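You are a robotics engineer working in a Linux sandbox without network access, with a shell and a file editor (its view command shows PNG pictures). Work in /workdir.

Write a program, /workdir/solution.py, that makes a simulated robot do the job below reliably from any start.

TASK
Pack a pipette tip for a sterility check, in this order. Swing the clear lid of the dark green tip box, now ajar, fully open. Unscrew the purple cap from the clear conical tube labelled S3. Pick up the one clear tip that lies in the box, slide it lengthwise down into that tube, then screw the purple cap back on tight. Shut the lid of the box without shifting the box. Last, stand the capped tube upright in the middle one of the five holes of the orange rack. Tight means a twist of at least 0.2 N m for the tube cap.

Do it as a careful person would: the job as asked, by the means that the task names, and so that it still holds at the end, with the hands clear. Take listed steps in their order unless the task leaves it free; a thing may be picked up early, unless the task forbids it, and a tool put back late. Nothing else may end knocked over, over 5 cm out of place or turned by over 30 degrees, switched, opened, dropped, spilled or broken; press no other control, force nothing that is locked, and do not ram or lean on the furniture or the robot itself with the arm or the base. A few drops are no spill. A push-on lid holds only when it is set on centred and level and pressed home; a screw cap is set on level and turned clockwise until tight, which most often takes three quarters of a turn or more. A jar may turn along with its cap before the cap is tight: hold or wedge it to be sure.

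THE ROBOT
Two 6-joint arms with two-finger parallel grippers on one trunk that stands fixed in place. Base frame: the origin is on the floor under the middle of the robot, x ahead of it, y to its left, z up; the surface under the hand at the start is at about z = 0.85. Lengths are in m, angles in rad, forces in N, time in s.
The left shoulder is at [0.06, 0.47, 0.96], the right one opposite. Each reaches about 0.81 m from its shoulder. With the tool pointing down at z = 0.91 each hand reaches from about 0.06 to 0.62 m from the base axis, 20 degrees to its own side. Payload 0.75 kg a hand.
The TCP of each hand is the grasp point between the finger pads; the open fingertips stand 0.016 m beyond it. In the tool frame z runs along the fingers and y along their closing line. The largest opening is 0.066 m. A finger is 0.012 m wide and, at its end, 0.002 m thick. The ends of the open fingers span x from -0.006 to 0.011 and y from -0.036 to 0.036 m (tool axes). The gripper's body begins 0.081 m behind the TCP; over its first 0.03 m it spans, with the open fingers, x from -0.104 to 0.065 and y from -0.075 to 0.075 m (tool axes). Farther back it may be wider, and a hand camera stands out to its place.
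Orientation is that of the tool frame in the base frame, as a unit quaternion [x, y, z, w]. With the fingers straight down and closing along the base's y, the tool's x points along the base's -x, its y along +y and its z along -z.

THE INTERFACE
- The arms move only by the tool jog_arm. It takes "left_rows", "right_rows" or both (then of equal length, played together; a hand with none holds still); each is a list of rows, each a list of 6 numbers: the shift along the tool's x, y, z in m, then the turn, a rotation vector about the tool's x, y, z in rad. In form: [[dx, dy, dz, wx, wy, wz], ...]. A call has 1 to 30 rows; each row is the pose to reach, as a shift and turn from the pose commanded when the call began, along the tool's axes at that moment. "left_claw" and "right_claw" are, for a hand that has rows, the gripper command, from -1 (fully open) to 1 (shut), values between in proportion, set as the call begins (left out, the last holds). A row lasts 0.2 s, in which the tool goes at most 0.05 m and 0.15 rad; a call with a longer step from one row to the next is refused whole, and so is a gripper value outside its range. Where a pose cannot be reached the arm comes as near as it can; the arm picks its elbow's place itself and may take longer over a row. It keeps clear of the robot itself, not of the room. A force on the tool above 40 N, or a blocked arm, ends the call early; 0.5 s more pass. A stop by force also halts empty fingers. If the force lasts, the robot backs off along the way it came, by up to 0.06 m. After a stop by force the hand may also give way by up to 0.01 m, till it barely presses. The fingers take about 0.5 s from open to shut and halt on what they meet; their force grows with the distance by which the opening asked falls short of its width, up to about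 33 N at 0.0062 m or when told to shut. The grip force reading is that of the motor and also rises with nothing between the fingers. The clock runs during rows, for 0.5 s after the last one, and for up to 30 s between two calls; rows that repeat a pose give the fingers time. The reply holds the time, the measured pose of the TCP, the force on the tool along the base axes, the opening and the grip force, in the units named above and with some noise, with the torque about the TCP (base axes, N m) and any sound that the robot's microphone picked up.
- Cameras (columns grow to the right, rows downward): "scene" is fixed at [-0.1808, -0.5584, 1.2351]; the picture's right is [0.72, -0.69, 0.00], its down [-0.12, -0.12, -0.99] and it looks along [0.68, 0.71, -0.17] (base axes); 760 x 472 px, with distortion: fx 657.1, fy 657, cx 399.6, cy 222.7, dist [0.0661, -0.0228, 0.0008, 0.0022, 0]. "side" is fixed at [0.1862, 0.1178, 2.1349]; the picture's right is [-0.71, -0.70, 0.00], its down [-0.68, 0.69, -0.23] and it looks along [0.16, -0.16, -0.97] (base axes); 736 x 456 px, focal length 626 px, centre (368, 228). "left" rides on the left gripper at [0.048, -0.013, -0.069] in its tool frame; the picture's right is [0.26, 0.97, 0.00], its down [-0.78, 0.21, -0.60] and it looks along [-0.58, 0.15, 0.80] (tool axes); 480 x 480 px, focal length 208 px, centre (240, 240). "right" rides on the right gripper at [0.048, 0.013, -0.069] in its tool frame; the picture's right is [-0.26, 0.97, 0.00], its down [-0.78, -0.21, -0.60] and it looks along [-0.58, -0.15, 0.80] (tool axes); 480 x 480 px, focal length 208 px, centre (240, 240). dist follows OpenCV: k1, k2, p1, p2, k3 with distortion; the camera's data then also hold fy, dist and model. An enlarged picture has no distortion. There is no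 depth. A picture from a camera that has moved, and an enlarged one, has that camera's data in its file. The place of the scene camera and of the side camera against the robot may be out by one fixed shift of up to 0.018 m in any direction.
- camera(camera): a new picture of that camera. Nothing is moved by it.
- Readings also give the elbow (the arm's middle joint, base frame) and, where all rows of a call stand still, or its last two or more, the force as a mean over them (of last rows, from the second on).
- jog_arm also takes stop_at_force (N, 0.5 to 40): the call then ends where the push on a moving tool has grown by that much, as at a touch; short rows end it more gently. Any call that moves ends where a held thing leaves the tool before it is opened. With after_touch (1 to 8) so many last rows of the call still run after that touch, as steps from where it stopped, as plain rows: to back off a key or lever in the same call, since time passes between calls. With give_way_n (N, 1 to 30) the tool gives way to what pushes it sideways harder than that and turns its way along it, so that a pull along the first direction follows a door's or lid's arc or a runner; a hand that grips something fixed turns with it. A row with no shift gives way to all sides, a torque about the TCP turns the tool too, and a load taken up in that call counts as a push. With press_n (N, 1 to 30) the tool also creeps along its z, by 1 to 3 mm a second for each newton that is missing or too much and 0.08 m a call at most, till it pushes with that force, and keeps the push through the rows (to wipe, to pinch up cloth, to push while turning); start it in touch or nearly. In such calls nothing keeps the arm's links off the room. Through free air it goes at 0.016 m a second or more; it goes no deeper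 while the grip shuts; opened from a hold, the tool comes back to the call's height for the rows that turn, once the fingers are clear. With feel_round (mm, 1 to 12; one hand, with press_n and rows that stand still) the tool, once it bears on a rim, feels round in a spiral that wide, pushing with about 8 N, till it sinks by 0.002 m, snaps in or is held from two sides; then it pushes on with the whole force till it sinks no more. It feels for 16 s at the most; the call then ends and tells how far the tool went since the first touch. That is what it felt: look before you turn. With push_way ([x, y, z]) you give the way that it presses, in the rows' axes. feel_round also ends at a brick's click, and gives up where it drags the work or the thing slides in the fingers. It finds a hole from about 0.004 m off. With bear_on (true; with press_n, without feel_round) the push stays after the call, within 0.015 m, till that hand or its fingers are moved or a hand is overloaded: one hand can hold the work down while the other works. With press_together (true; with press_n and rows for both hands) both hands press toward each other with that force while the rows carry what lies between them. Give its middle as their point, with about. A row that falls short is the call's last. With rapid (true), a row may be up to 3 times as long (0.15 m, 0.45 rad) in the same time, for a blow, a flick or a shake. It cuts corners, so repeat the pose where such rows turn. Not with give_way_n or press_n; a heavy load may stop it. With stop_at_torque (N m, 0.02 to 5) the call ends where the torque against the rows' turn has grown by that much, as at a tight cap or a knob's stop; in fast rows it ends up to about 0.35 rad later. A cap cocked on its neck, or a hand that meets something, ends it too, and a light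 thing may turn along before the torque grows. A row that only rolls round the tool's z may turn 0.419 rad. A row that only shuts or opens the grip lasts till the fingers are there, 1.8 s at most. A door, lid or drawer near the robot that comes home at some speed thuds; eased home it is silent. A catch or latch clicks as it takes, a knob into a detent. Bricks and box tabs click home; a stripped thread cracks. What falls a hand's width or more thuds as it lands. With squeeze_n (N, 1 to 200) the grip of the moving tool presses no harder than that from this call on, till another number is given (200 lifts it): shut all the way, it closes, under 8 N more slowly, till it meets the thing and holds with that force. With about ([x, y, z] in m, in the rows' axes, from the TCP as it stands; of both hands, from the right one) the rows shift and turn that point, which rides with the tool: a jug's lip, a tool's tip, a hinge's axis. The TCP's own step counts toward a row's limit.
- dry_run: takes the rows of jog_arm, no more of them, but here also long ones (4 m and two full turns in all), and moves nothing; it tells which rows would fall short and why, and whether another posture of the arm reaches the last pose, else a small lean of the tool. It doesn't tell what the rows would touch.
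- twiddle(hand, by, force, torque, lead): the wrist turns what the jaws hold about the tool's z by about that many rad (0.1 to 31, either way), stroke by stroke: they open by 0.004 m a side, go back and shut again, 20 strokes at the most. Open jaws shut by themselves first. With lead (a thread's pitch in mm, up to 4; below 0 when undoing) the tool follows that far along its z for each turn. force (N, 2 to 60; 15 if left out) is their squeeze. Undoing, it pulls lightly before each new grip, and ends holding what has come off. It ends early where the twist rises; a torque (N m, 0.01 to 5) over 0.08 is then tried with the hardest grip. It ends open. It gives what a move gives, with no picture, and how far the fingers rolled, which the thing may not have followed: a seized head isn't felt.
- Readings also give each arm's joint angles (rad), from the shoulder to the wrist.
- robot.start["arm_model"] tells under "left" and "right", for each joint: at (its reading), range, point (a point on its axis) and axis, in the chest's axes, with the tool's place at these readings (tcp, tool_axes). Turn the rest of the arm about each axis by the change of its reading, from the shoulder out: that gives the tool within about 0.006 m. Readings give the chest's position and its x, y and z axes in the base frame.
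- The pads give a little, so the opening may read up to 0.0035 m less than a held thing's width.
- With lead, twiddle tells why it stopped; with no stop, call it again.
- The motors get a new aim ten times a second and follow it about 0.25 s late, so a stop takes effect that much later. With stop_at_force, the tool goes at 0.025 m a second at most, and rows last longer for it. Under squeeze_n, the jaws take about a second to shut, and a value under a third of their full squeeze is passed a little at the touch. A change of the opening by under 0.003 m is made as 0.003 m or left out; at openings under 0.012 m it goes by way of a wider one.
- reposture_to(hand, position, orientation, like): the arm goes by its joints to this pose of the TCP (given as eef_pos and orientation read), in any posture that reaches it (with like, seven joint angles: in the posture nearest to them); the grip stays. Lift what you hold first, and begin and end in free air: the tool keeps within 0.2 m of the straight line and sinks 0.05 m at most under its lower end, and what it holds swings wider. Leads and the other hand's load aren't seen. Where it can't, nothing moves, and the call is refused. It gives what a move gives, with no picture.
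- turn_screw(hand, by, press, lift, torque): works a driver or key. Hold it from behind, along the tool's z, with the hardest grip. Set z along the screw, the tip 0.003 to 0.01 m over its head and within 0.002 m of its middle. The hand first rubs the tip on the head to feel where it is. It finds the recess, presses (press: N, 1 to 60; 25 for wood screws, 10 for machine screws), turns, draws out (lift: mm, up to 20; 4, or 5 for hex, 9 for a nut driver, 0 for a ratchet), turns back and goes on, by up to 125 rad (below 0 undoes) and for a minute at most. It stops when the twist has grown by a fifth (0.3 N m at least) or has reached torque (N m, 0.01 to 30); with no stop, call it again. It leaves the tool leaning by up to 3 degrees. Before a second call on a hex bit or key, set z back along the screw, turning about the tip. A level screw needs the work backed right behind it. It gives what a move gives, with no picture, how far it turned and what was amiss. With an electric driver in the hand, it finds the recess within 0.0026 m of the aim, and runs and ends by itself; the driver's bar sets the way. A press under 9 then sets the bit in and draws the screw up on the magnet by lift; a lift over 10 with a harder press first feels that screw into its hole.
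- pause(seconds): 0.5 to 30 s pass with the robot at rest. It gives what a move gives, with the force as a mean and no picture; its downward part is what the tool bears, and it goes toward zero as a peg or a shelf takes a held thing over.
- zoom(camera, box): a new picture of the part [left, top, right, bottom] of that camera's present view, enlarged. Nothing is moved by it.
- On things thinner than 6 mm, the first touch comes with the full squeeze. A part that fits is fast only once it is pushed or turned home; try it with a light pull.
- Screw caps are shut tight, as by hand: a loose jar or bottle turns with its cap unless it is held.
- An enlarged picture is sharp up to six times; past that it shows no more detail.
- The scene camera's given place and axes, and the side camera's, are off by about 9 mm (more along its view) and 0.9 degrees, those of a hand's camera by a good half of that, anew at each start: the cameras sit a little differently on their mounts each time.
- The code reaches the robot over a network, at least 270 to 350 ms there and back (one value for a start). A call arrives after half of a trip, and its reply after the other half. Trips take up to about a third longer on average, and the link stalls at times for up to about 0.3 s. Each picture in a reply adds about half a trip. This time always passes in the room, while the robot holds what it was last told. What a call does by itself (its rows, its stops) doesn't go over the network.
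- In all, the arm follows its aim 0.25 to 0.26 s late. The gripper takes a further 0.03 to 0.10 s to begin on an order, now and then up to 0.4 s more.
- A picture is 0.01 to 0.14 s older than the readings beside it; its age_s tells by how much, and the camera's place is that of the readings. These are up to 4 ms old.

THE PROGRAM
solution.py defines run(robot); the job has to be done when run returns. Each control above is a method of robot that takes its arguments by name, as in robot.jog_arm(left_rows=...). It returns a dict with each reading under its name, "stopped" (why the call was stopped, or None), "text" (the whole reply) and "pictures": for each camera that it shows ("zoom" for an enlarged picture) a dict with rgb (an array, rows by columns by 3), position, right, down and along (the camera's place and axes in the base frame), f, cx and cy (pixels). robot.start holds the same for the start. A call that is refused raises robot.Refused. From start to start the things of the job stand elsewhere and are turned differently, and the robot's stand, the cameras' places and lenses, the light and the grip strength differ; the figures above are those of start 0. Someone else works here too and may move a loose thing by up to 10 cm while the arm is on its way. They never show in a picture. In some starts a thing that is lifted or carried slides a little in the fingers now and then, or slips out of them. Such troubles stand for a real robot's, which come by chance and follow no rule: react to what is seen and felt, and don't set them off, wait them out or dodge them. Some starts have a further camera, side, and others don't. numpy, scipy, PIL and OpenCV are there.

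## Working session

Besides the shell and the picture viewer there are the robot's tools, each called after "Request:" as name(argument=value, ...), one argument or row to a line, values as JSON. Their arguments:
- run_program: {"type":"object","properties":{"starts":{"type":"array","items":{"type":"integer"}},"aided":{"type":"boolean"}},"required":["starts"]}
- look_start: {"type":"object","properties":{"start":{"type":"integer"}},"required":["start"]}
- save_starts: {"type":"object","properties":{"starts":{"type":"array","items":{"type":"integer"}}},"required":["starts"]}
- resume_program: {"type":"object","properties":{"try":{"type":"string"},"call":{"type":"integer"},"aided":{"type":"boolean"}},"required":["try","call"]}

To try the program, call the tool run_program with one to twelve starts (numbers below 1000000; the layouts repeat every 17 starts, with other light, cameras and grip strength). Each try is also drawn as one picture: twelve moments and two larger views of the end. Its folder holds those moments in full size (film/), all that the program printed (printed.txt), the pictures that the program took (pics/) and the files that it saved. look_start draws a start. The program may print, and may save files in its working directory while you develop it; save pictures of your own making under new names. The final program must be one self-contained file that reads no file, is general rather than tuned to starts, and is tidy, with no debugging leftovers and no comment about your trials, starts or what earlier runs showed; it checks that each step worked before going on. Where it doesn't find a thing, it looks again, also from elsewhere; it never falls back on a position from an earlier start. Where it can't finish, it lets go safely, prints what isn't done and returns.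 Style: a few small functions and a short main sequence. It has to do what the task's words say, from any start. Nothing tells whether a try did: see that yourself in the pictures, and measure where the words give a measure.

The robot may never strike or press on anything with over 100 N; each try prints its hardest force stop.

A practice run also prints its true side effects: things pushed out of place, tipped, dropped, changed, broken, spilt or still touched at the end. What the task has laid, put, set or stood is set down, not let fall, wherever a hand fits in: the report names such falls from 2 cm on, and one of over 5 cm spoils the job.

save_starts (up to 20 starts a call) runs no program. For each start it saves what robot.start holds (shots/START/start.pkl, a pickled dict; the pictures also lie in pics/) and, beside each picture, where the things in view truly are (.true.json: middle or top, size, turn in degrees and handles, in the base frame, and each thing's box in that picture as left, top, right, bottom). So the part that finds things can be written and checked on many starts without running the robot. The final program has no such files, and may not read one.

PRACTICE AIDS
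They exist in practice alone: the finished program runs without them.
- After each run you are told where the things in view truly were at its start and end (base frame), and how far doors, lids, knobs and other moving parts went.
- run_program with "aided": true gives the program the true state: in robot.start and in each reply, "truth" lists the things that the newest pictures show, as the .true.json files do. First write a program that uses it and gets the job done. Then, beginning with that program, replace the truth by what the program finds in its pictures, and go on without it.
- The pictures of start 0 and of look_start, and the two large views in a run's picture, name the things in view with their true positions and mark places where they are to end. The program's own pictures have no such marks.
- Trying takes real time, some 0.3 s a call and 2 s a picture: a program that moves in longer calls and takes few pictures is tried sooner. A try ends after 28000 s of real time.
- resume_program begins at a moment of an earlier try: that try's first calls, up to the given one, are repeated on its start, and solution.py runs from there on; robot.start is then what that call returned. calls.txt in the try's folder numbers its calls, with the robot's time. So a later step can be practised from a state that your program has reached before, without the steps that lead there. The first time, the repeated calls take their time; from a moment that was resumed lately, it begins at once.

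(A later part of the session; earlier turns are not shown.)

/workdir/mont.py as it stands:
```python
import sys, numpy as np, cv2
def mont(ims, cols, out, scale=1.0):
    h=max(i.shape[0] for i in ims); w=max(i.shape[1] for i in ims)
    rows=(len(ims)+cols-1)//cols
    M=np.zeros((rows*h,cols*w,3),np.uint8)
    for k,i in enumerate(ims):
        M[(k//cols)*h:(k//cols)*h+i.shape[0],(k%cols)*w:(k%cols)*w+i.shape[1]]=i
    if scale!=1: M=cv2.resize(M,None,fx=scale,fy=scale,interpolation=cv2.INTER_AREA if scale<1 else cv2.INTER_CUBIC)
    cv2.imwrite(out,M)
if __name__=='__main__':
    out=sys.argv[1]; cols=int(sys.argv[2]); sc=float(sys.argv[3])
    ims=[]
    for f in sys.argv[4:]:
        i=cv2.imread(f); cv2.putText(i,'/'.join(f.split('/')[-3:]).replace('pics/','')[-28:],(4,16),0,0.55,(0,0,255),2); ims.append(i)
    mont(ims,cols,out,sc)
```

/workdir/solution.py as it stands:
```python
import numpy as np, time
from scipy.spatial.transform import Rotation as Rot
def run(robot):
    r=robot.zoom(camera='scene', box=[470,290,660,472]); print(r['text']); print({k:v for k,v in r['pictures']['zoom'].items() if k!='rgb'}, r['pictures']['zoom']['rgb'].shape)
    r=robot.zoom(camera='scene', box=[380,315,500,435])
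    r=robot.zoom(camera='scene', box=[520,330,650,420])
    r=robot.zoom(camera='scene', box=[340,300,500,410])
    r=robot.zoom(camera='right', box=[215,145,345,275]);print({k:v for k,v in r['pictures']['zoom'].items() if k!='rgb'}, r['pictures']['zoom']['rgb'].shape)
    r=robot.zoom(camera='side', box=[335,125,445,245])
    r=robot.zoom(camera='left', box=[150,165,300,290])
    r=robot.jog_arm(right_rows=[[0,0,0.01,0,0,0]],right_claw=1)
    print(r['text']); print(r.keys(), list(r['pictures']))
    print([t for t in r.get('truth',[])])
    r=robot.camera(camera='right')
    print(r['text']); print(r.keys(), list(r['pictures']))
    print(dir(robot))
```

Request:
run_program(
  starts=[0],
  aided=true,
)

```text
start 0: the program ran to its end; ended at 6 s after 9 calls; force stops 0; side effects: none; picture: runs/002_start0/film.png
truly, at the start (base frame, m): tip box lid middle [0.437, -0.15, 0.972], turned to 29.8 degrees (shut 0.0, open 115.0); sample tube middle [0.369, -0.018, 0.906], turned -96.0 degrees; fresh pipette tip middle [0.399, -0.194, 0.943], turned 8.0 degrees; tube rack hole 3 top [0.463, 0.11, 0.854], turned -90.0 degrees; tube cap middle [0.369, -0.018, 0.96], turned -96.0 degrees; tip box middle [0.42, -0.15, 0.895], turned -90.0 degrees; tube rack middle [0.463, 0.11, 0.877], turned -90.0 degrees; sample pot cap middle [0.569, -0.096, 0.901], turned -90.0 degrees; sample pot middle [0.569, -0.096, 0.877], turned -90.0 degrees; glass vial middle [0.62, 0.086, 0.943], turned -99.0 degrees; glass vial middle [0.62, 0.07, 0.943], turned -62.0 degrees; glass vial middle [0.62, 0.102, 0.943], turned -86.0 degrees; glass vial middle [0.62, 0.054, 0.943], turned -75.0 degrees; glass vial middle [0.62, 0.118, 0.943], turned -73.0 degrees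; glass vial middle [0.62, 0.037, 0.943], turned -88.0 degrees; glass vial middle [0.62, 0.135, 0.943], turned -110.0 degrees
truly, at the end (base frame, m): tip box lid middle [0.437, -0.15, 0.972], turned to 29.8 degrees (shut 0.0, open 115.0); sample tube middle [0.369, -0.018, 0.906], turned -96.0 degrees; fresh pipette tip middle [0.399, -0.194, 0.943], turned 8.0 degrees; tube rack hole 3 top [0.463, 0.11, 0.854], turned -90.0 degrees; tube cap middle [0.369, -0.018, 0.96], turned -96.0 degrees; tip box middle [0.42, -0.15, 0.895], turned -90.0 degrees; tube rack middle [0.463, 0.11, 0.877], turned -90.0 degrees; sample pot cap middle [0.569, -0.096, 0.901], turned -90.0 degrees; sample pot middle [0.569, -0.096, 0.877], turned -90.0 degrees; glass vial middle [0.62, 0.086, 0.943], turned -99.0 degrees; glass vial middle [0.62, 0.07, 0.943], turned -62.0 degrees; glass vial middle [0.62, 0.102, 0.943], turned -86.0 degrees; glass vial middle [0.62, 0.054, 0.943], turned -75.0 degrees; glass vial middle [0.62, 0.118, 0.943], turned -73.0 degrees; glass vial middle [0.62, 0.037, 0.943], turned -88.0 degrees; glass vial middle [0.62, 0.135, 0.943], turned -110.0 degrees
truly, parts that move: tip box lid turns from 0 (shut) to 115 (open) degrees: 29.8 at the start, 29.8 to 29.8 on the way, 29.8 at the end
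ot_top_z': [0.85, 0.963]}, {'name': 'fresh pipette tip', 'centre': [0.399, -0.194, 0.943], 'size': [0.01, 0.01, 0.088], 'yaw': 8.0, 'tilt': 93, 'foot_top_z': [0.935, 0.951]}, {'name': 'tube rack hole 3', 'top': [0.463, 0.11, 0.854], 'size': [0.032, 0.032], 'yaw': -90.0}, {'name': 'tube cap', 'centre': [0.369, -0.018, 0.96], 'size': [0.035, 0.035, 0.012], 'yaw': -96.0, 'tilt': 0, 'foot_top_z': [0.954, 0.966]}, {'name': 'tip box', 'centre': [0.42, -0.15, 0.895], 'size': [0.128, 0.092, 0.09], 'yaw': -90.0, 'tilt': 0, 'foot_top_z': [0.85, 0.94]}, {'name': 'tube rack', 'centre': [0.463, 0.11, 0.877], 'size': [0.22, 0.072, 0.055], 'yaw': -90.0, 'tilt': 0, 'foot_top_z': [0.85, 0.905]}, {'name': 'sample pot cap', 'centre': [0.569, -0.096, 0.901], 'size': [0.034, 0.034, 0.012], 'yaw': -90.0, 'tilt': 0, 'foot_top_z': [0.895, 0.907]}, {'name': 'sample pot', 'centre': [0.569, -0.096, 0.877], 'size': [0.032, 0.032, 0.054], 'yaw': -90.0, 'tilt': 0, 'foot_top_z': [0.85, 0.904]}, {'name': 'glass vial', 'centre': [0.62, 0.086, 0.943], 'size': [0.009, 0.009, 0.06], 'yaw': -99.0, 'tilt': 0, 'foot_top_z': [0.914, 0.973]}, {'name': 'glass vial', 'centre': [0.62, 0.07, 0.943], 'size': [0.009, 0.009, 0.06], 'yaw': -62.0, 'tilt': 0, 'foot_top_z': [0.914, 0.973]}, {'name': 'glass vial', 'centre': [0.62, 0.102, 0.943], 'size': [0.009, 0.009, 0.06], 'yaw': -86.0, 'tilt': 0, 'foot_top_z': [0.914, 0.973]}, {'name': 'glass vial', 'centre': [0.62, 0.054, 0.943], 'size': [0.009, 0.009, 0.06], 'yaw': -75.0, 'tilt': 0, 'foot_top_z': [0.914, 0.973]}, {'name': 'glass vial', 'centre': [0.62, 0.118, 0.943], 'size': [0.009, 0.009, 0.06], 'yaw': -73.0, 'tilt': 0, 'foot_top_z': [0.914, 0.973]}, {'name': 'glass vial', 'centre': [0.62, 0.037, 0.943], 'size': [0.009, 0.009, 0.06], 'yaw': -88.0, 'tilt': 0, 'foot_top_z':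 [0.914, 0.973]}, {'name': 'glass vial', 'centre': [0.62, 0.135, 0.943], 'size': [0.009, 0.009, 0.06], 'yaw': -110.0, 'tilt': 0, 'foot_top_z': [0.914, 0.973]}]
taken
dict_keys(['stopped', 'text', 'taken', 'truth', 'pictures']) ['right']
['Refused', '__class__', '__delattr__', '__dict__', '__dir__', '__doc__', '__eq__', '__firstlineno__', '__format__', '__ge__', '__getattr__', '__getattribute__', '__getstate__', '__gt__', '__hash__', '__init__', '__init_subclass__', '__le__', '__lt__', '__module__', '__ne__', '__new__', '__reduce__', '__reduce_ex__', '__repr__', '__setattr__', '__sizeof__', '__static_attributes__', '__str__', '__subclasshook__', '__weakref__', '_answer', '_n', 'start']
```

```bash
cd /workdir; ls -R runs/002_start0; cat runs/002_start0/calls.txt; cut -c1-400 runs/002_start0/printed.txt; python3 mont.py v/a.png 3 0.9 runs/002_start0/pics/*zoom*.png
```

```text
runs/002_start0:
calls.txt
film
film.png
pics
printed.txt
solution.py

runs/002_start0/film:
00_0s.png
01_0s.png
02_0s.png
03_5s.png
04_5s.png
05_5s.png
06_5s.png
07_5s.png
08_5s.png
09_6s.png
10_6s.png
11_6s.png

runs/002_start0/pics:
000_left.json
000_left.png
000_right.json
000_right.png
000_scene.json
000_scene.png
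000_side.json
000_side.png
001_zoom.json
001_zoom.png
002_zoom.json
002_zoom.png
003_zoom.json
003_zoom.png
004_zoom.json
004_zoom.png
005_zoom.json
005_zoom.png
006_zoom.json
006_zoom.png
007_zoom.json
007_zoom.png
009_right.json
009_right.png
1 0.2 s zoom
2 0.8 s zoom
3 1.2 s zoom
4 1.7 s zoom
5 2.2 s zoom
6 2.7 s zoom
7 3.2 s zoom
8 4.9 s jog_arm
9 5.3 s camera
2.62 times; it has an f, cx and cy of its own
{'position': array([-0.1808, -0.5584,  1.2351]), 'right': array([ 0.722 , -0.6918,  0.    ]), 'down': array([-0.1184, -0.1235, -0.9853]), 'along': array([ 0.6817,  0.7114, -0.1711]), 'f': 1722.9, 'cx': -48.1, 'cy': -174.1, 'age_s': 0.069} (473, 760, 3)
{'position': array([ 0.2542, -0.1724,  1.2192]), 'right': array([ 0.2571,  0.9663, -0.0098]), 'down': array([ 0.7794, -0.2014,  0.5933]), 'along': array([ 0.5714, -0.1601, -0.8049]), 'f': 769.5, 'cx': 92.3, 'cy': 350.8, 'age_s': 0.046} (480, 480, 3)
clock: 4.9
left_eef_pos: [0.2797, 0.0791, 1.1488]
left_orientation: [0.0, 1.0, 0.006, -0.003]
left_ft_force: [-3.7, 5.3, -5.5]
left_torque: [-0.23, -0.23, 0.0]
left_opening: 0.0659
left_gripper_force: 0.0
left_joint angles: [1.059, 0.48, 0.0, 0.569, 0.002, 2.107, 1.058]
left_elbow: [0.1539, 0.3031, 1.1989]
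right_eef_pos: [0.3033, -0.1839, 1.1379]
right_orientation: [0.0, 1.0, -0.007, -0.006]
right_ft_force: [9.5, 11.0, 10.7]
right_torque: [-0.33, 0.33, -0.01]
right_opening: 0.0
right_gripper_force: 25.9
right_joint angles: [0.866, 0.11, 0.0, 1.171, 0.0, 1.88, 0.866]
right_elbow: [0.1201, -0.3999, 1.252]
right joints allow a turn about the tool's z of: [2.094, -3.84]
chest position: [-0.0001, -0.0, 0.96]
chest axes: [[1.0, 0.0, 0.0], [0.0, 1.0, 0.0], [0.0, 0.0, 1.0]]
dict_keys(['stopped', 'text', 'clock', 'left_eef_pos', 'left_orientation', 'left_ft_force', 'left_torque', 'left_opening', 'left_gripper_force', 'left_joint angles', 'left_elbow', 'right_eef_pos', 'right_orientation', 'right_ft_force', 'right_torque', 'right_opening', 'right_gripper_force', 'right_joint angles', 'right_elbow', "right joints allow a turn about the tool's z of", 'chest position', 'c
[{'name': 'tip box lid', 'centre': [0.437, -0.15, 0.972], 'handles': [[0.381, -0.15, 0.972]], 'moves': 'turns', 'axis': [0.0, 1.0, 0.0], 'pivot': [0.47, -0.15, 0.927], 'now': 29.8, 'shut_open': [0.0, 115.0]}, {'name': 'sample tube', 'centre': [0.369, -0.018, 0.906], 'size': [0.029, 0.028, 0.113], 'yaw': -96.0, 'tilt': 0, 'foot_top_z': [0.85, 0.963]}, {'name': 'fresh pipette tip', 'centre': [0.399,
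taken
dict_keys(['stopped', 'text', 'taken', 'truth', 'pictures']) ['right']
['Refused', '__class__', '__delattr__', '__dict__', '__dir__', '__doc__', '__eq__', '__firstlineno__', '__format__', '__ge__', '__getattr__', '__getattribute__', '__getstate__', '__gt__', '__hash__', '__init__', '__init_subclass__', '__le__', '__lt__', '__module__', '__ne__', '__new__', '__reduce__', '__reduce_ex__', '__repr__', '__setattr__', '__sizeof__', '__static_attributes__', '__str__', '__s
```

View /workdir/v/a.png

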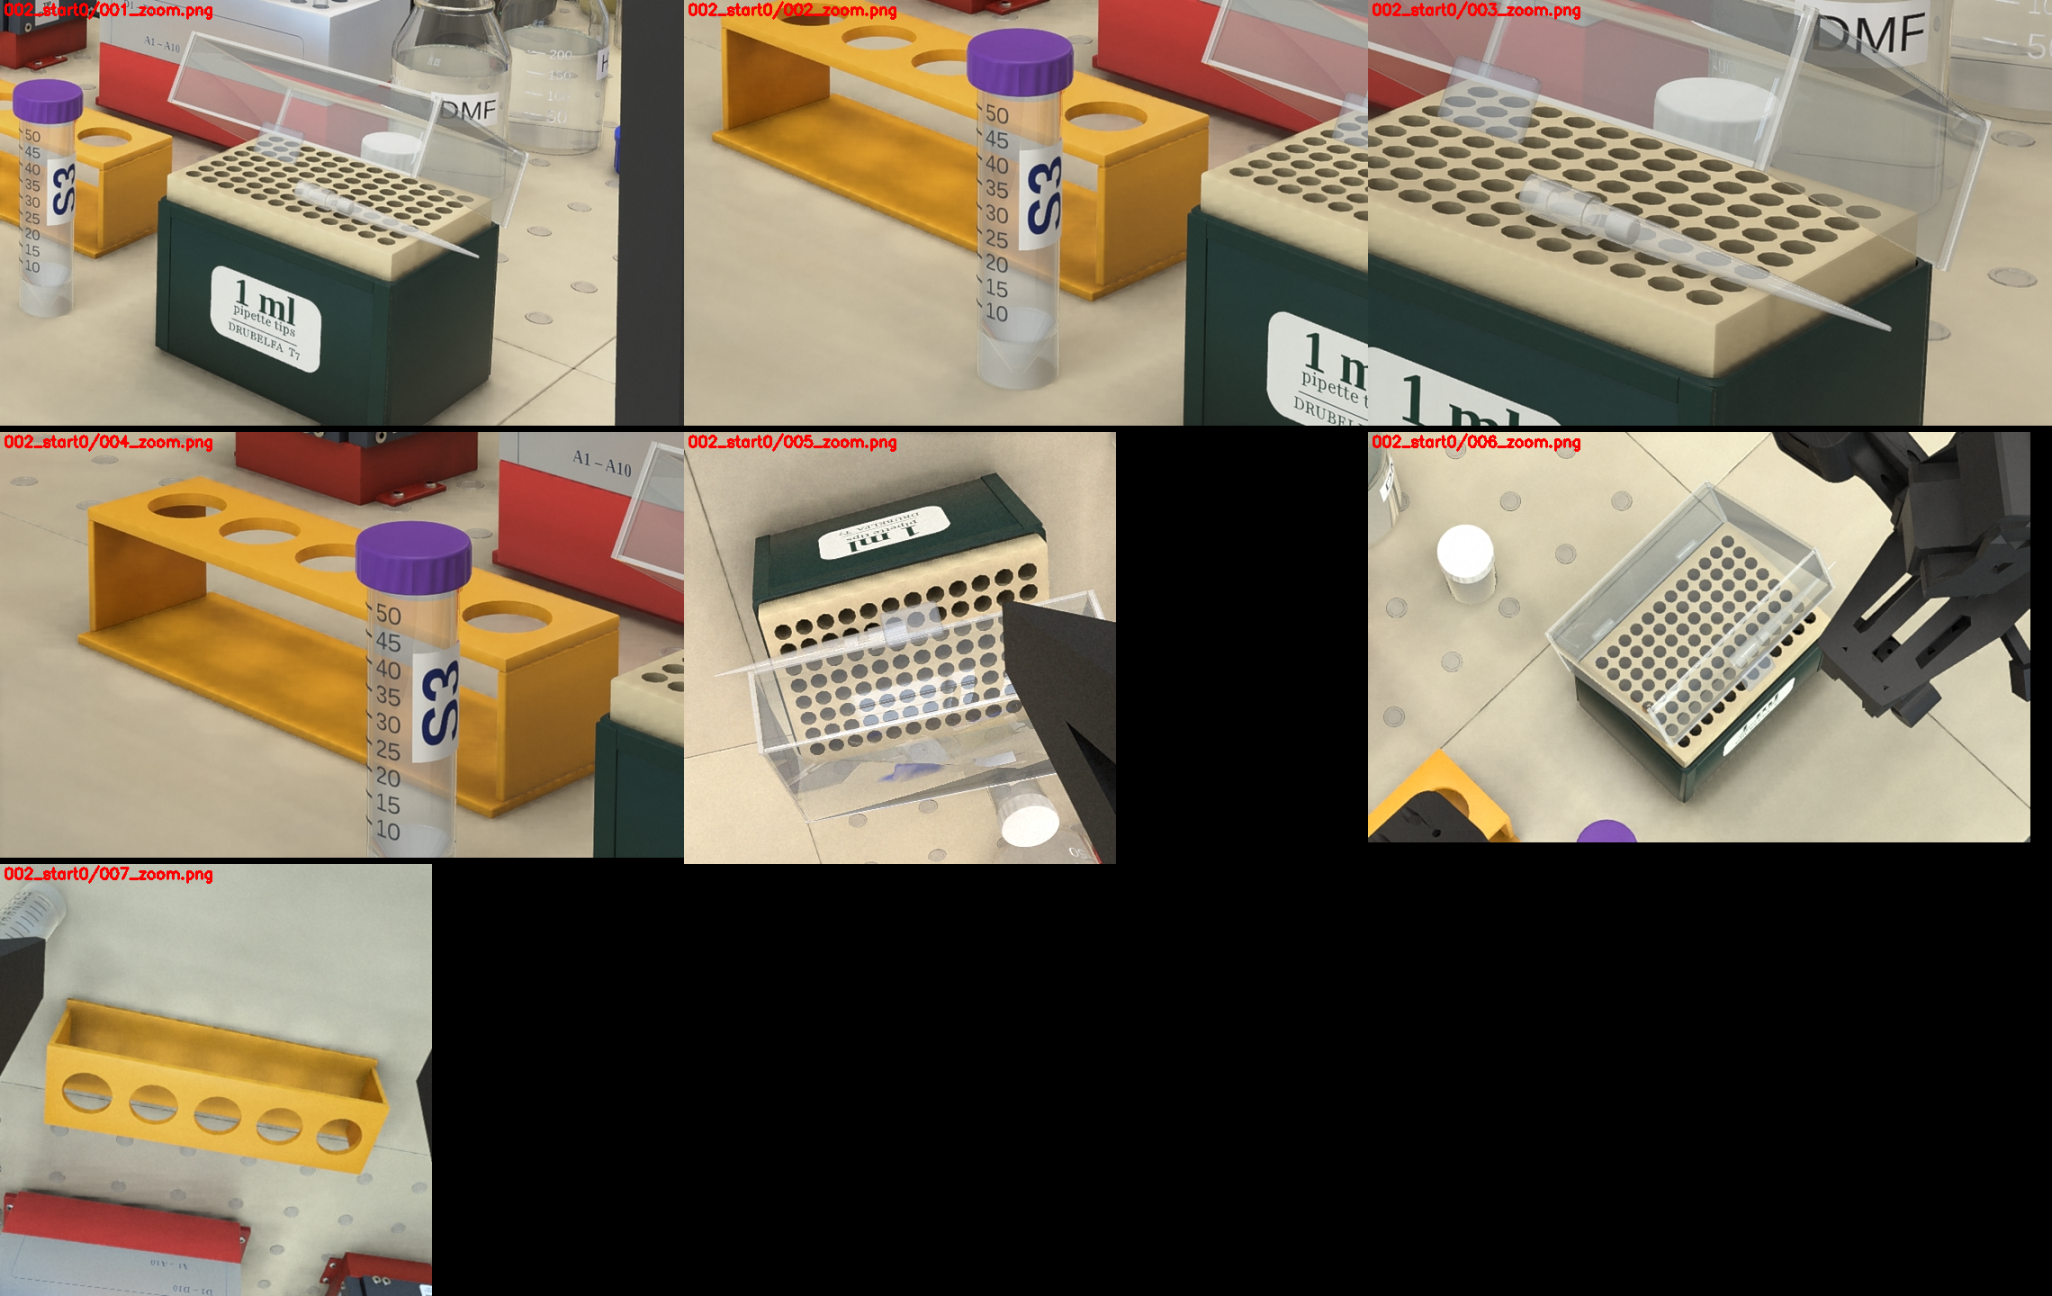

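```bash
cd /workdir; mkdir -p dev; cat > dev/base.py <<'E'
import numpy as np, cv2, pickle, time
from scipy.spatial.transform import Rotation as Rot
np.set_printoptions(precision=4, suppress=True, linewidth=160)
def pose(R, p):
    T=np.eye(4); T[:3,:3]=R; T[:3,3]=p; return T
def inv(T): return pose(T[:3,:3].T, -T[:3,:3].T@T[:3,3])
def rot(v): return Rot.from_rotvec(v).as_matrix()
def rvec(R): return Rot.from_matrix(R).as_rotvec()
def six(T): return np.r_[T[:3,3], rvec(T[:3,:3])]
def unsix(v): return pose(rot(v[3:]), v[:3])
DOWN=np.diag([-1.,1,-1])
def tool(p, yaw=0, pitch=0, roll=0):
    "yaw: heading of tool -x when down; pitch: lean of z toward heading"
    return pose(rot([0,0,yaw])@rot([0,-pitch,0])@DOWN@rot([0,0,roll]), p)
J=[0,1,3,4,5,6]
class Kin:
    def __init__(s, start, side):
        m=start['arm_model'][side]; c=np.array(start['chest position'])
        s.at=np.array(m['at'])[J]; s.lim=np.array(m['range'])[J]
        s.pt=np.array(m['point'])[J]+[0,0,0.96]; a=np.array(m['axis'])[J]; s.ax=a/np.linalg.norm(a,axis=1)[:,None]
        u,_,v=np.linalg.svd(np.array(m['tool_axes']).T)
        s.T0=pose(u@v, np.array(m['tcp'])+[0,0,0.96])
    def fk(s,q,jac=False):
        T=np.eye(4); P=[];A=[]
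        for p,a,d in zip(s.pt,s.ax,np.asarray(q)-s.at):
            P.append(T[:3,:3]@p+T[:3,3]); A.append(T[:3,:3]@a)
            R=rot(a*d); T=T@pose(R,p-R@p)
        T=T@s.T0
        if not jac: return T
        P=np.array(P);A=np.array(A)
        return T, np.vstack([np.cross(A,T[:3,3]-P).T, A.T]), P, A
    def ik(s,T,q0):
        q=np.array(q0,float)
        for i in range(60):
            F,Jm,_,_=s.fk(q,True)
            e=np.r_[T[:3,3]-F[:3,3], rvec(T[:3,:3]@F[:3,:3].T)]
            if np.linalg.norm(e)<1e-6: break
            d=Jm.T@np.linalg.solve(Jm@Jm.T+1e-5*np.eye(6),e)
            q=np.clip(q+d/max(1,abs(d).max()/0.3),s.lim[:,0],s.lim[:,1])
        return q, np.linalg.norm(e)
LOG=[]
def slim(r): return {k:v for k,v in r.items() if k!='pictures'}
class Bot:
    def __init__(s, robot):
        s.r=robot; s.last=robot.start; s.n=0
        s.kin={h:Kin(robot.start,h) for h in('left','right')} if 'arm_model' in robot.start else None
        s.cmd={h:s.T(h) for h in('left','right')}
        s.truth={t['name']:t for t in robot.start.get('truth',[])}
        LOG.append(('start',{},slim(robot.start),None))
    def T(s,h): return pose(Rot.from_quat(s.last[h+'_orientation']).as_matrix(), s.last[h+'_eef_pos'])
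    def q(s,h): return np.array(s.last[h+'_joint angles'])[J]
    def call(s,name,**k):
        r=getattr(s.r,name)(**k); s.n+=1
        if 'left_eef_pos' in r: s.last=r
        for t in r.get('truth',[]): s.truth[t['name']]=t
        LOG.append((name,k,slim(r),{'n':s.n,'cmd':{h:c.copy() for h,c in s.cmd.items()},'state':slim(s.last),'pics':{c:{a:b for a,b in p.items() if a!='rgb'} for c,p in r.get('pictures',{}).items()}}))
        return r
    def path(s,h,Ts,claw=None,**k):
        for i in range(0,len(Ts),30):
            part=Ts[i:i+30]; C=inv(s.cmd[h])
            a={h+'_rows':[six(C@T).tolist() for T in part]}
            if claw is not None: a[h+'_claw']=claw
            s.cmd[h]=part[-1].copy()
            r=s.call('jog_arm',**a,**k)
            if r['stopped']:
                print('stopped',r['stopped']); s.cmd[h]=s.T(h); break
        return r
    def line(s,A,B,v=0.03,w=0.12,hold=1):
        d=B[:3,3]-A[:3,3]; rv=rvec(B[:3,:3]@A[:3,:3].T)
        n=int(max(1,np.ceil(max(np.linalg.norm(d)/v,np.linalg.norm(rv)/w))))
        return [pose(rot(rv*t)@A[:3,:3],A[:3,3]+d*t) for t in np.arange(1,n+1)/n]+[B]*hold
    def move(s,h,T,v=0.03,w=0.12,hold=1,**k): return s.path(h,s.line(s.cmd[h],T,v,w,hold),**k)
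    def err(s,h):
        M=s.T(h);C=s.cmd[h]; return np.r_[(M[:3,3]-C[:3,3])*1000,np.degrees(rvec(M[:3,:3]@C[:3,:3].T))].round(1)
    def cam(s,h):
        c=np.array([0.048,0.013 if h=='right' else -0.013,-0.069]); sg=1 if h=='right' else -1
        z=np.array([-0.58,-0.15*sg,0.80]); x=np.array([-0.26*sg,0.97,0]); z/=np.linalg.norm(z); x-=z*(x@z); x/=np.linalg.norm(x)
        return pose(np.c_[x,np.cross(z,x),z],c)
    def zoom_at(s,h,p,rad):
        c=(inv(s.T(h)@s.cam(h))@np.r_[p,1])[:3]; u=240+208.4*c[:2]/c[2]; w=max(40,208.4*rad/c[2]*np.linalg.norm(c)/c[2]+20); w=min(w,240)
        u=np.clip(u,w,480-w)
        return s.call('zoom',camera=h,box=[int(u[0]-w),int(u[1]-w),int(u[0]+w),int(u[1]+w)])
    def save(s): pickle.dump(LOG,open('log.pkl','wb'))
E
cat > dev/e1.py <<'E'
def run(robot):
    b=Bot(robot); rng=np.random.default_rng(1)
    box=np.array(b.truth['tip box']['centre'])+[0,0,0.045]
    try:
        b.move('left',tool([0.25,0.42,1.16]))
        h='right'; n=0
        while n<36:
            yaw=rng.uniform(-0.3,2.2); pitch=rng.uniform(-0.3,0.5); 
            T=tool([0,0,0],yaw,pitch); T[:3,:3]=rot(rng.normal(0,0.15,3))@T[:3,:3]
            C=T@b.cam(h); d=rng.uniform(0.2,0.3)
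            ray=C[:3,:3]@np.array([rng.uniform(-0.2,0.3),rng.uniform(-0.8,-0.35),1]); ray/=np.linalg.norm(ray)
            T[:3,3]=box-ray*d-C[:3,3]
            if T[2,3]<1.06 or ray[2]>-0.75: continue
            q,e=b.kin[h].ik(T,b.q(h))
            if e>1e-4 or q[4]<0.5 or q[2]<0.3 or abs(q[3])>1.3: continue
            n+=1
            r=b.move(h,T,hold=2)
            print(n,b.err(h),'dq',np.degrees(b.q(h)-q).round(2),r['right_ft_force'])
            b.zoom_at(h,box,0.08)
    finally: b.save()
E
cat dev/base.py dev/e1.py > solution.py
```

```text
(no output)
```

Request:
run_program(
  starts=[0],
  aided=true,
)

```text
start 0: the program ran to its end; ended at 136 s after 73 calls; force stops 0; side effects: none; picture: runs/003_start0/film.png
truly, at the start (base frame, m): tip box lid middle [0.437, -0.15, 0.972], turned to 29.8 degrees (shut 0.0, open 115.0); sample tube middle [0.369, -0.018, 0.906], turned -96.0 degrees; fresh pipette tip middle [0.399, -0.194, 0.943], turned 8.0 degrees; tube rack hole 3 top [0.463, 0.11, 0.854], turned -90.0 degrees; tube cap middle [0.369, -0.018, 0.96], turned -96.0 degrees; tip box middle [0.42, -0.15, 0.895], turned -90.0 degrees; tube rack middle [0.463, 0.11, 0.877], turned -90.0 degrees; sample pot cap middle [0.569, -0.096, 0.901], turned -90.0 degrees; sample pot middle [0.569, -0.096, 0.877], turned -90.0 degrees; glass vial middle [0.62, 0.086, 0.943], turned -99.0 degrees; glass vial middle [0.62, 0.07, 0.943], turned -62.0 degrees; glass vial middle [0.62, 0.102, 0.943], turned -86.0 degrees; glass vial middle [0.62, 0.054, 0.943], turned -75.0 degrees; glass vial middle [0.62, 0.118, 0.943], turned -73.0 degrees; glass vial middle [0.62, 0.037, 0.943], turned -88.0 degrees; glass vial middle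 [0.62, 0.135, 0.943], turned -110.0 degrees
truly, at the end (base frame, m): tip box lid middle [0.437, -0.15, 0.972], turned to 29.8 degrees (shut 0.0, open 115.0); sample tube middle [0.369, -0.018, 0.906], turned -96.0 degrees; fresh pipette tip middle [0.399, -0.194, 0.943], turned 8.0 degrees; tube rack hole 3 top [0.463, 0.11, 0.854], turned -90.0 degrees; hand pipette middle [0.59, -0.45, 0.985], turned -90.0 degrees; tip box middle [0.42, -0.15, 0.895], turned -90.0 degrees; sample pot cap middle [0.569, -0.096, 0.901], turned -90.0 degrees; tube cap middle [0.369, -0.018, 0.96], turned -96.0 degrees; pipette stand middle [0.59, -0.45, 0.959], turned -90.0 degrees; sample pot middle [0.569, -0.096, 0.877], turned -90.0 degrees; glass vial middle [0.62, -0.011, 0.943], turned -77.0 degrees; glass bottle middle [0.664, -0.076, 0.921], turned -86.0 degrees; glass vial middle [0.62, 0.005, 0.943], turned -64.0 degrees; glass vial middle [0.62, 0.021, 0.943], turned -101.0 degrees; glass vial middle [0.62, 0.037, 0.943], turned -88.0 degrees; glass vial middle [0.641, 0.037, 0.943], turned -85.0 degrees
truly, parts that move: tip box lid turns from 0 (shut) to 115 (open) degrees: 29.8 at the start, 29.8 to 29.8 on the way, 29.8 at the end
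1 -1.2  1.8 -0.  -0.4  0.1] dq [ 0.26 -0.69  0.66 -0.33 -0.33 -0.  ] [-16.8, -12.6, -13.7]
12 [-1.6 -1.   6.5  0.5 -0.4  0.1] dq [-0.07 -0.73 -0.26  0.22  0.3  -0.12] [3.1, 3.8, 8.3]
13 [ 2.1  2.5 -4.6 -0.5  0.3 -0. ] dq [ 0.    0.83 -0.07  0.02 -0.21 -0.03] [9.4, 11.2, 5.1]
14 [-2.2 -2.   1.2  0.2 -0.2 -0.1] dq [-0.07 -0.67  0.57  0.09 -0.09 -0.01] [-10.5, -8.1, -10.9]
15 [ 0.2 -2.6  2.2  0.2 -0.2 -0.3] dq [-0.26 -0.81  1.03  0.05 -0.41  0.07] [-20.0, -22.6, -18.6]
16 [ 1.   4.4 -8.6 -0.8  1.  -0.1] dq [ 0.17  1.53 -0.59  0.15  0.43  0.23] [14.1, 17.9, 11.3]
17 [ 2.1  1.  -6.2 -0.8  0.7 -0.2] dq [-0.12  1.01 -0.24  0.07  0.2  -0.06] [11.9, 11.7, 6.9]
18 [ 0.1 -0.3  0.5  0.  -0.  -0.2] dq [-0.    0.02 -0.24  0.04  0.09  0.21] [-18.8, -6.0, -7.0]
19 [-1.  -1.6  1.7  0.1 -0.1  0.4] dq [ 0.07 -0.62  0.6  -0.04 -0.3  -0.17] [-10.8, -21.9, -13.8]
20 [-1.3 -1.2  2.1  0.4  0.   0.1] dq [-0.06 -0.52  0.42  0.18 -0.16 -0.16] [-17.7, -13.9, -15.2]
21 [ 1.7  1.7 -8.2 -1.1  0.8 -0.1] dq [ 0.07  1.35 -0.4  -0.29  0.36  0.23] [14.0, 13.2, 6.8]
22 [-1.8 -0.6  0.9  0.1  0.2  0.3] dq [ 0.05 -0.41  0.32  0.27  0.01 -0.38] [-13.0, -12.9, -10.0]
23 [ 0.3 -1.7  1.7  0.2  0.1 -0.4] dq [-0.23 -0.2   0.01  0.11  0.07  0.22] [-17.7, -24.7, -15.2]
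24 [ 2.6  0.4 -8.7 -0.2  1.3  0.1] dq [-0.23  1.1  -0.12  0.36  0.21 -0.03] [-11.3, -4.5, -14.1]
25 [ 0.6 -1.2  1.9  0.1  0.1  0.1] dq [-0.24  0.81 -2.08  0.28  1.19 -0.11] [-2.4, -2.5, 1.3]
26 [  4.   -0.  -11.6  -0.9   1.4  -0.2] dq [-0.3   1.61 -0.43  0.09  0.46 -0.16] [20.9, 15.5, 10.5]
27 [-1.3 -1.6  1.2  0.2 -0.  -0.1] dq [-0.2  -0.4   0.46  0.11  0.04  0.02] [-19.4, -7.8, -10.0]
28 [-1.5 -2.3  1.2  0.2  0.1  0.1] dq [-0.2  -0.73  0.63  0.38 -0.18 -0.29] [-12.9, -13.8, -10.4]
29 [-1.4 -1.8  0.6  0.3  0.  -0.2] dq [-0.26 -0.51  0.72  0.33 -0.28 -0.07] [-14.0, -6.1, -9.6]
30 [  3.8   1.6 -13.1  -1.2   1.    0. ] dq [-0.23  1.04  0.93  0.05 -0.55 -0.24] [0.9, -1.5, -9.2]
31 [-1.2 -0.5  1.8 -0.1 -0.   0.4] dq [ 0.03 -0.21 -0.09 -0.08  0.22 -0.31] [-16.8, -14.1, -15.5]
32 [-0.8 -0.7  2.   0.2  0.2  0. ] dq [-0.12 -0.17 -0.16  0.41  0.32  0.1 ] [-25.6, -13.4, -15.3]
33 [ 4.3 -0.  -7.6 -0.8  1.3 -0.2] dq [-0.33  1.63 -0.86  0.05  0.75  0.03] [17.2, 10.4, 9.3]
34 [-0.8 -1.7  2.2  0.3 -0.2  0.1] dq [-0.02 -0.65  0.34  0.03 -0.2  -0.04] [-4.9, -9.4, -7.0]
35 [-2.2 -1.1  0.8  0.1  0.4 -0.2] dq [-0.1  -0.42  0.55  0.15  0.09  0.23] [-22.6, -8.3, -13.9]
36 [ 5.4  2.4 -8.2  0.3  1.   0.2] dq [-0.27  1.4  -0.37  0.74 -0.25 -0.33] [16.6, 7.8, 8.6]
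```

```bash
cd /workdir; ls runs; ls runs/003*; cat runs/003*/printed.txt;  python3 mont.py v/a.png 6 0.6 runs/003_start0/pics/*zoom*.png
```

```text
002_start0
003_start0
calls.txt
film
film.png
log.pkl
pics
printed.txt
solution.py
1 [-2.2  0.1  1.7  0.3 -0.1  0. ] dq [ 0.21 -0.51  0.56  0.17 -0.24  0.15] [-18.9, -20.3, -15.2]
2 [-1.4 -1.7  0.9  0.2  0.1 -0.3] dq [-0.17 -0.58  0.74  0.08 -0.13  0.02] [-19.8, -5.1, -11.7]
3 [ 3.8  0.5 -7.  -0.3  0.9  0.1] dq [-0.35  1.18 -0.37  0.29  0.13 -0.47] [17.7, 10.2, 10.9]
4 [-1.  -1.7  1.1  0.3  0.2  0.3] dq [-0.27 -0.49  0.46  0.56 -0.07 -0.36] [-13.1, -15.3, -16.0]
5 [-1.3 -0.4  3.2  0.  -0.4 -0.1] dq [ 0.05 -0.5   0.08 -0.16 -0.03  0.14] [-11.9, -5.7, -5.8]
6 [ 0.5 -0.9  1.6  0.1  0.1  0.2] dq [-0.14  0.1  -0.71  0.15  0.46 -0.38] [-22.1, -23.4, -16.9]
7 [ 1.7  2.  -5.6 -0.6  0.8 -0.4] dq [-0.07  1.13 -0.48  0.17  0.37  0.08] [11.5, 13.5, 8.1]
8 [ 0.2 -1.4  1.9  0.1 -0.2 -0.4] dq [-0.01 -0.1  -0.13 -0.14  0.23  0.26] [-18.6, -23.8, -16.8]
9 [ 2.6  2.3 -7.5 -0.5  1.   0.3] dq [-0.1   1.26 -0.46  0.3   0.25 -0.53] [14.4, 11.5, 8.7]
10 [-0.8 -2.3  5.1  0.4 -0.1 -0.4] dq [-0.08 -0.5  -0.29  0.06  0.59  0.13] [-1.6, -3.1, 2.8]
11 [-2.1 -1.2  1.8 -0.  -0.4  0.1] dq [ 0.26 -0.69  0.66 -0.33 -0.33 -0.  ] [-16.8, -12.6, -13.7]
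12 [-1.6 -1.   6.5  0.5 -0.4  0.1] dq [-0.07 -0.73 -0.26  0.22  0.3  -0.12] [3.1, 3.8, 8.3]
13 [ 2.1  2.5 -4.6 -0.5  0.3 -0. ] dq [ 0.    0.83 -0.07  0.02 -0.21 -0.03] [9.4, 11.2, 5.1]
14 [-2.2 -2.   1.2  0.2 -0.2 -0.1] dq [-0.07 -0.67  0.57  0.09 -0.09 -0.01] [-10.5, -8.1, -10.9]
15 [ 0.2 -2.6  2.2  0.2 -0.2 -0.3] dq [-0.26 -0.81  1.03  0.05 -0.41  0.07] [-20.0, -22.6, -18.6]
16 [ 1.   4.4 -8.6 -0.8  1.  -0.1] dq [ 0.17  1.53 -0.59  0.15  0.43  0.23] [14.1, 17.9, 11.3]
17 [ 2.1  1.  -6.2 -0.8  0.7 -0.2] dq [-0.12  1.01 -0.24  0.07  0.2  -0.06] [11.9, 11.7, 6.9]
18 [ 0.1 -0.3  0.5  0.  -0.  -0.2] dq [-0.    0.02 -0.24  0.04  0.09  0.21] [-18.8, -6.0, -7.0]
19 [-1.  -1.6  1.7  0.1 -0.1  0.4] dq [ 0.07 -0.62  0.6  -0.04 -0.3  -0.17] [-10.8, -21.9, -13.8]
20 [-1.3 -1.2  2.1  0.4  0.   0.1] dq [-0.06 -0.52  0.42  0.18 -0.16 -0.16] [-17.7, -13.9, -15.2]
21 [ 1.7  1.7 -8.2 -1.1  0.8 -0.1] dq [ 0.07  1.35 -0.4  -0.29  0.36  0.23] [14.0, 13.2, 6.8]
22 [-1.8 -0.6  0.9  0.1  0.2  0.3] dq [ 0.05 -0.41  0.32  0.27  0.01 -0.38] [-13.0, -12.9, -10.0]
23 [ 0.3 -1.7  1.7  0.2  0.1 -0.4] dq [-0.23 -0.2   0.01  0.11  0.07  0.22] [-17.7, -24.7, -15.2]
24 [ 2.6  0.4 -8.7 -0.2  1.3  0.1] dq [-0.23  1.1  -0.12  0.36  0.21 -0.03] [-11.3, -4.5, -14.1]
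25 [ 0.6 -1.2  1.9  0.1  0.1  0.1] dq [-0.24  0.81 -2.08  0.28  1.19 -0.11] [-2.4, -2.5, 1.3]
26 [  4.   -0.  -11.6  -0.9   1.4  -0.2] dq [-0.3   1.61 -0.43  0.09  0.46 -0.16] [20.9, 15.5, 10.5]
27 [-1.3 -1.6  1.2  0.2 -0.  -0.1] dq [-0.2  -0.4   0.46  0.11  0.04  0.02] [-19.4, -7.8, -10.0]
28 [-1.5 -2.3  1.2  0.2  0.1  0.1] dq [-0.2  -0.73  0.63  0.38 -0.18 -0.29] [-12.9, -13.8, -10.4]
29 [-1.4 -1.8  0.6  0.3  0.  -0.2] dq [-0.26 -0.51  0.72  0.33 -0.28 -0.07] [-14.0, -6.1, -9.6]
30 [  3.8   1.6 -13.1  -1.2   1.    0. ] dq [-0.23  1.04  0.93  0.05 -0.55 -0.24] [0.9, -1.5, -9.2]
31 [-1.2 -0.5  1.8 -0.1 -0.   0.4] dq [ 0.03 -0.21 -0.09 -0.08  0.22 -0.31] [-16.8, -14.1, -15.5]
32 [-0.8 -0.7  2.   0.2  0.2  0. ] dq [-0.12 -0.17 -0.16  0.41  0.32  0.1 ] [-25.6, -13.4, -15.3]
33 [ 4.3 -0.  -7.6 -0.8  1.3 -0.2] dq [-0.33  1.63 -0.86  0.05  0.75  0.03] [17.2, 10.4, 9.3]
34 [-0.8 -1.7  2.2  0.3 -0.2  0.1] dq [-0.02 -0.65  0.34  0.03 -0.2  -0.04] [-4.9, -9.4, -7.0]
35 [-2.2 -1.1  0.8  0.1  0.4 -0.2] dq [-0.1  -0.42  0.55  0.15  0.09  0.23] [-22.6, -8.3, -13.9]
36 [ 5.4  2.4 -8.2  0.3  1.   0.2] dq [-0.27  1.4  -0.37  0.74 -0.25 -0.33] [16.6, 7.8, 8.6]
```

View /workdir/v/a.png

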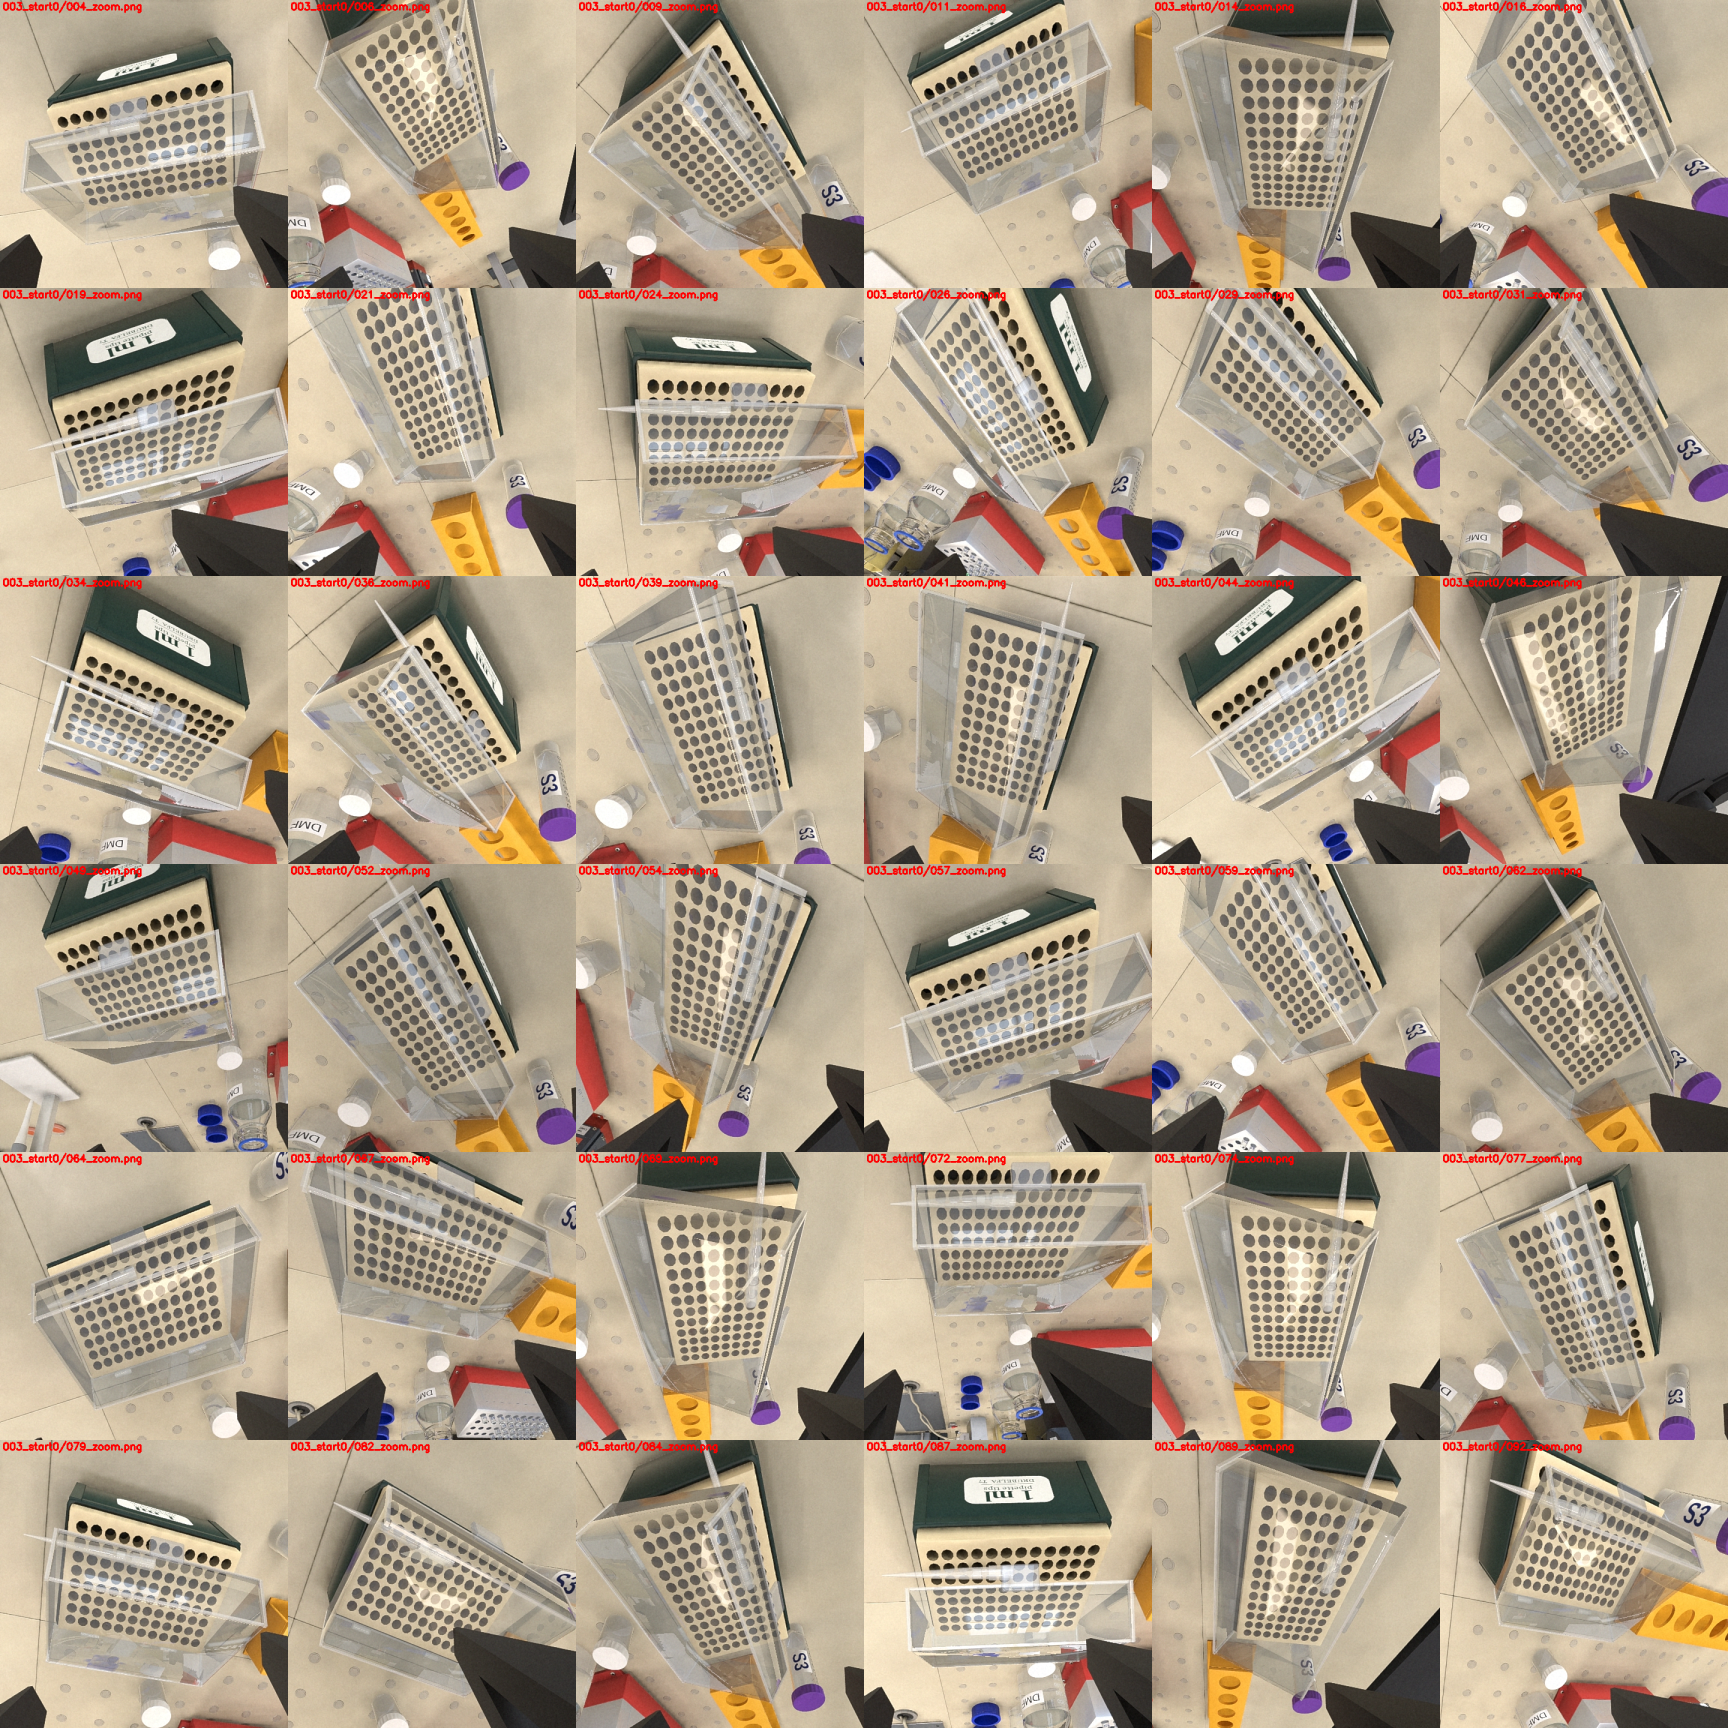

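```bash
cd /workdir; ls -l --time-style=full-iso runs/003_start0/pics/*.png | awk '{print $7,$9}' | head -12; ls -l --time-style=full-iso runs/003_start0 runs/003_start0/film | awk '{print $7,$9}'
```

```text
00:00:00.000000000 runs/003_start0/pics/000_left.png
00:00:00.000000000 runs/003_start0/pics/000_right.png
00:00:00.000000000 runs/003_start0/pics/000_scene.png
00:00:00.000000000 runs/003_start0/pics/000_side.png
00:00:00.000000000 runs/003_start0/pics/004_zoom.png
00:00:00.000000000 runs/003_start0/pics/006_zoom.png
00:00:00.000000000 runs/003_start0/pics/009_zoom.png
00:00:00.000000000 runs/003_start0/pics/011_zoom.png
00:00:00.000000000 runs/003_start0/pics/014_zoom.png
00:00:00.000000000 runs/003_start0/pics/016_zoom.png
00:00:00.000000000 runs/003_start0/pics/019_zoom.png
00:00:00.000000000 runs/003_start0/pics/021_zoom.png
 
 
00:00:00.000000000 calls.txt
12:23:42.342206791 film
00:00:00.000000000 film.png
12:23:21.510207681 log.pkl
12:23:21.501131006 pics
12:23:18.871996411 printed.txt
12:17:33.425484274 solution.py
 
 
 
00:00:00.000000000 00_0s.png
00:00:00.000000000 01_12s.png
00:00:00.000000000 02_28s.png
00:00:00.000000000 03_36s.png
00:00:00.000000000 04_48s.png
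00:00:00.000000000 05_62s.png
00:00:00.000000000 06_75s.png
00:00:00.000000000 07_91s.png
00:00:00.000000000 08_106s.png
00:00:00.000000000 09_113s.png
00:00:00.000000000 10_127s.png
00:00:00.000000000 11_136s.png
```

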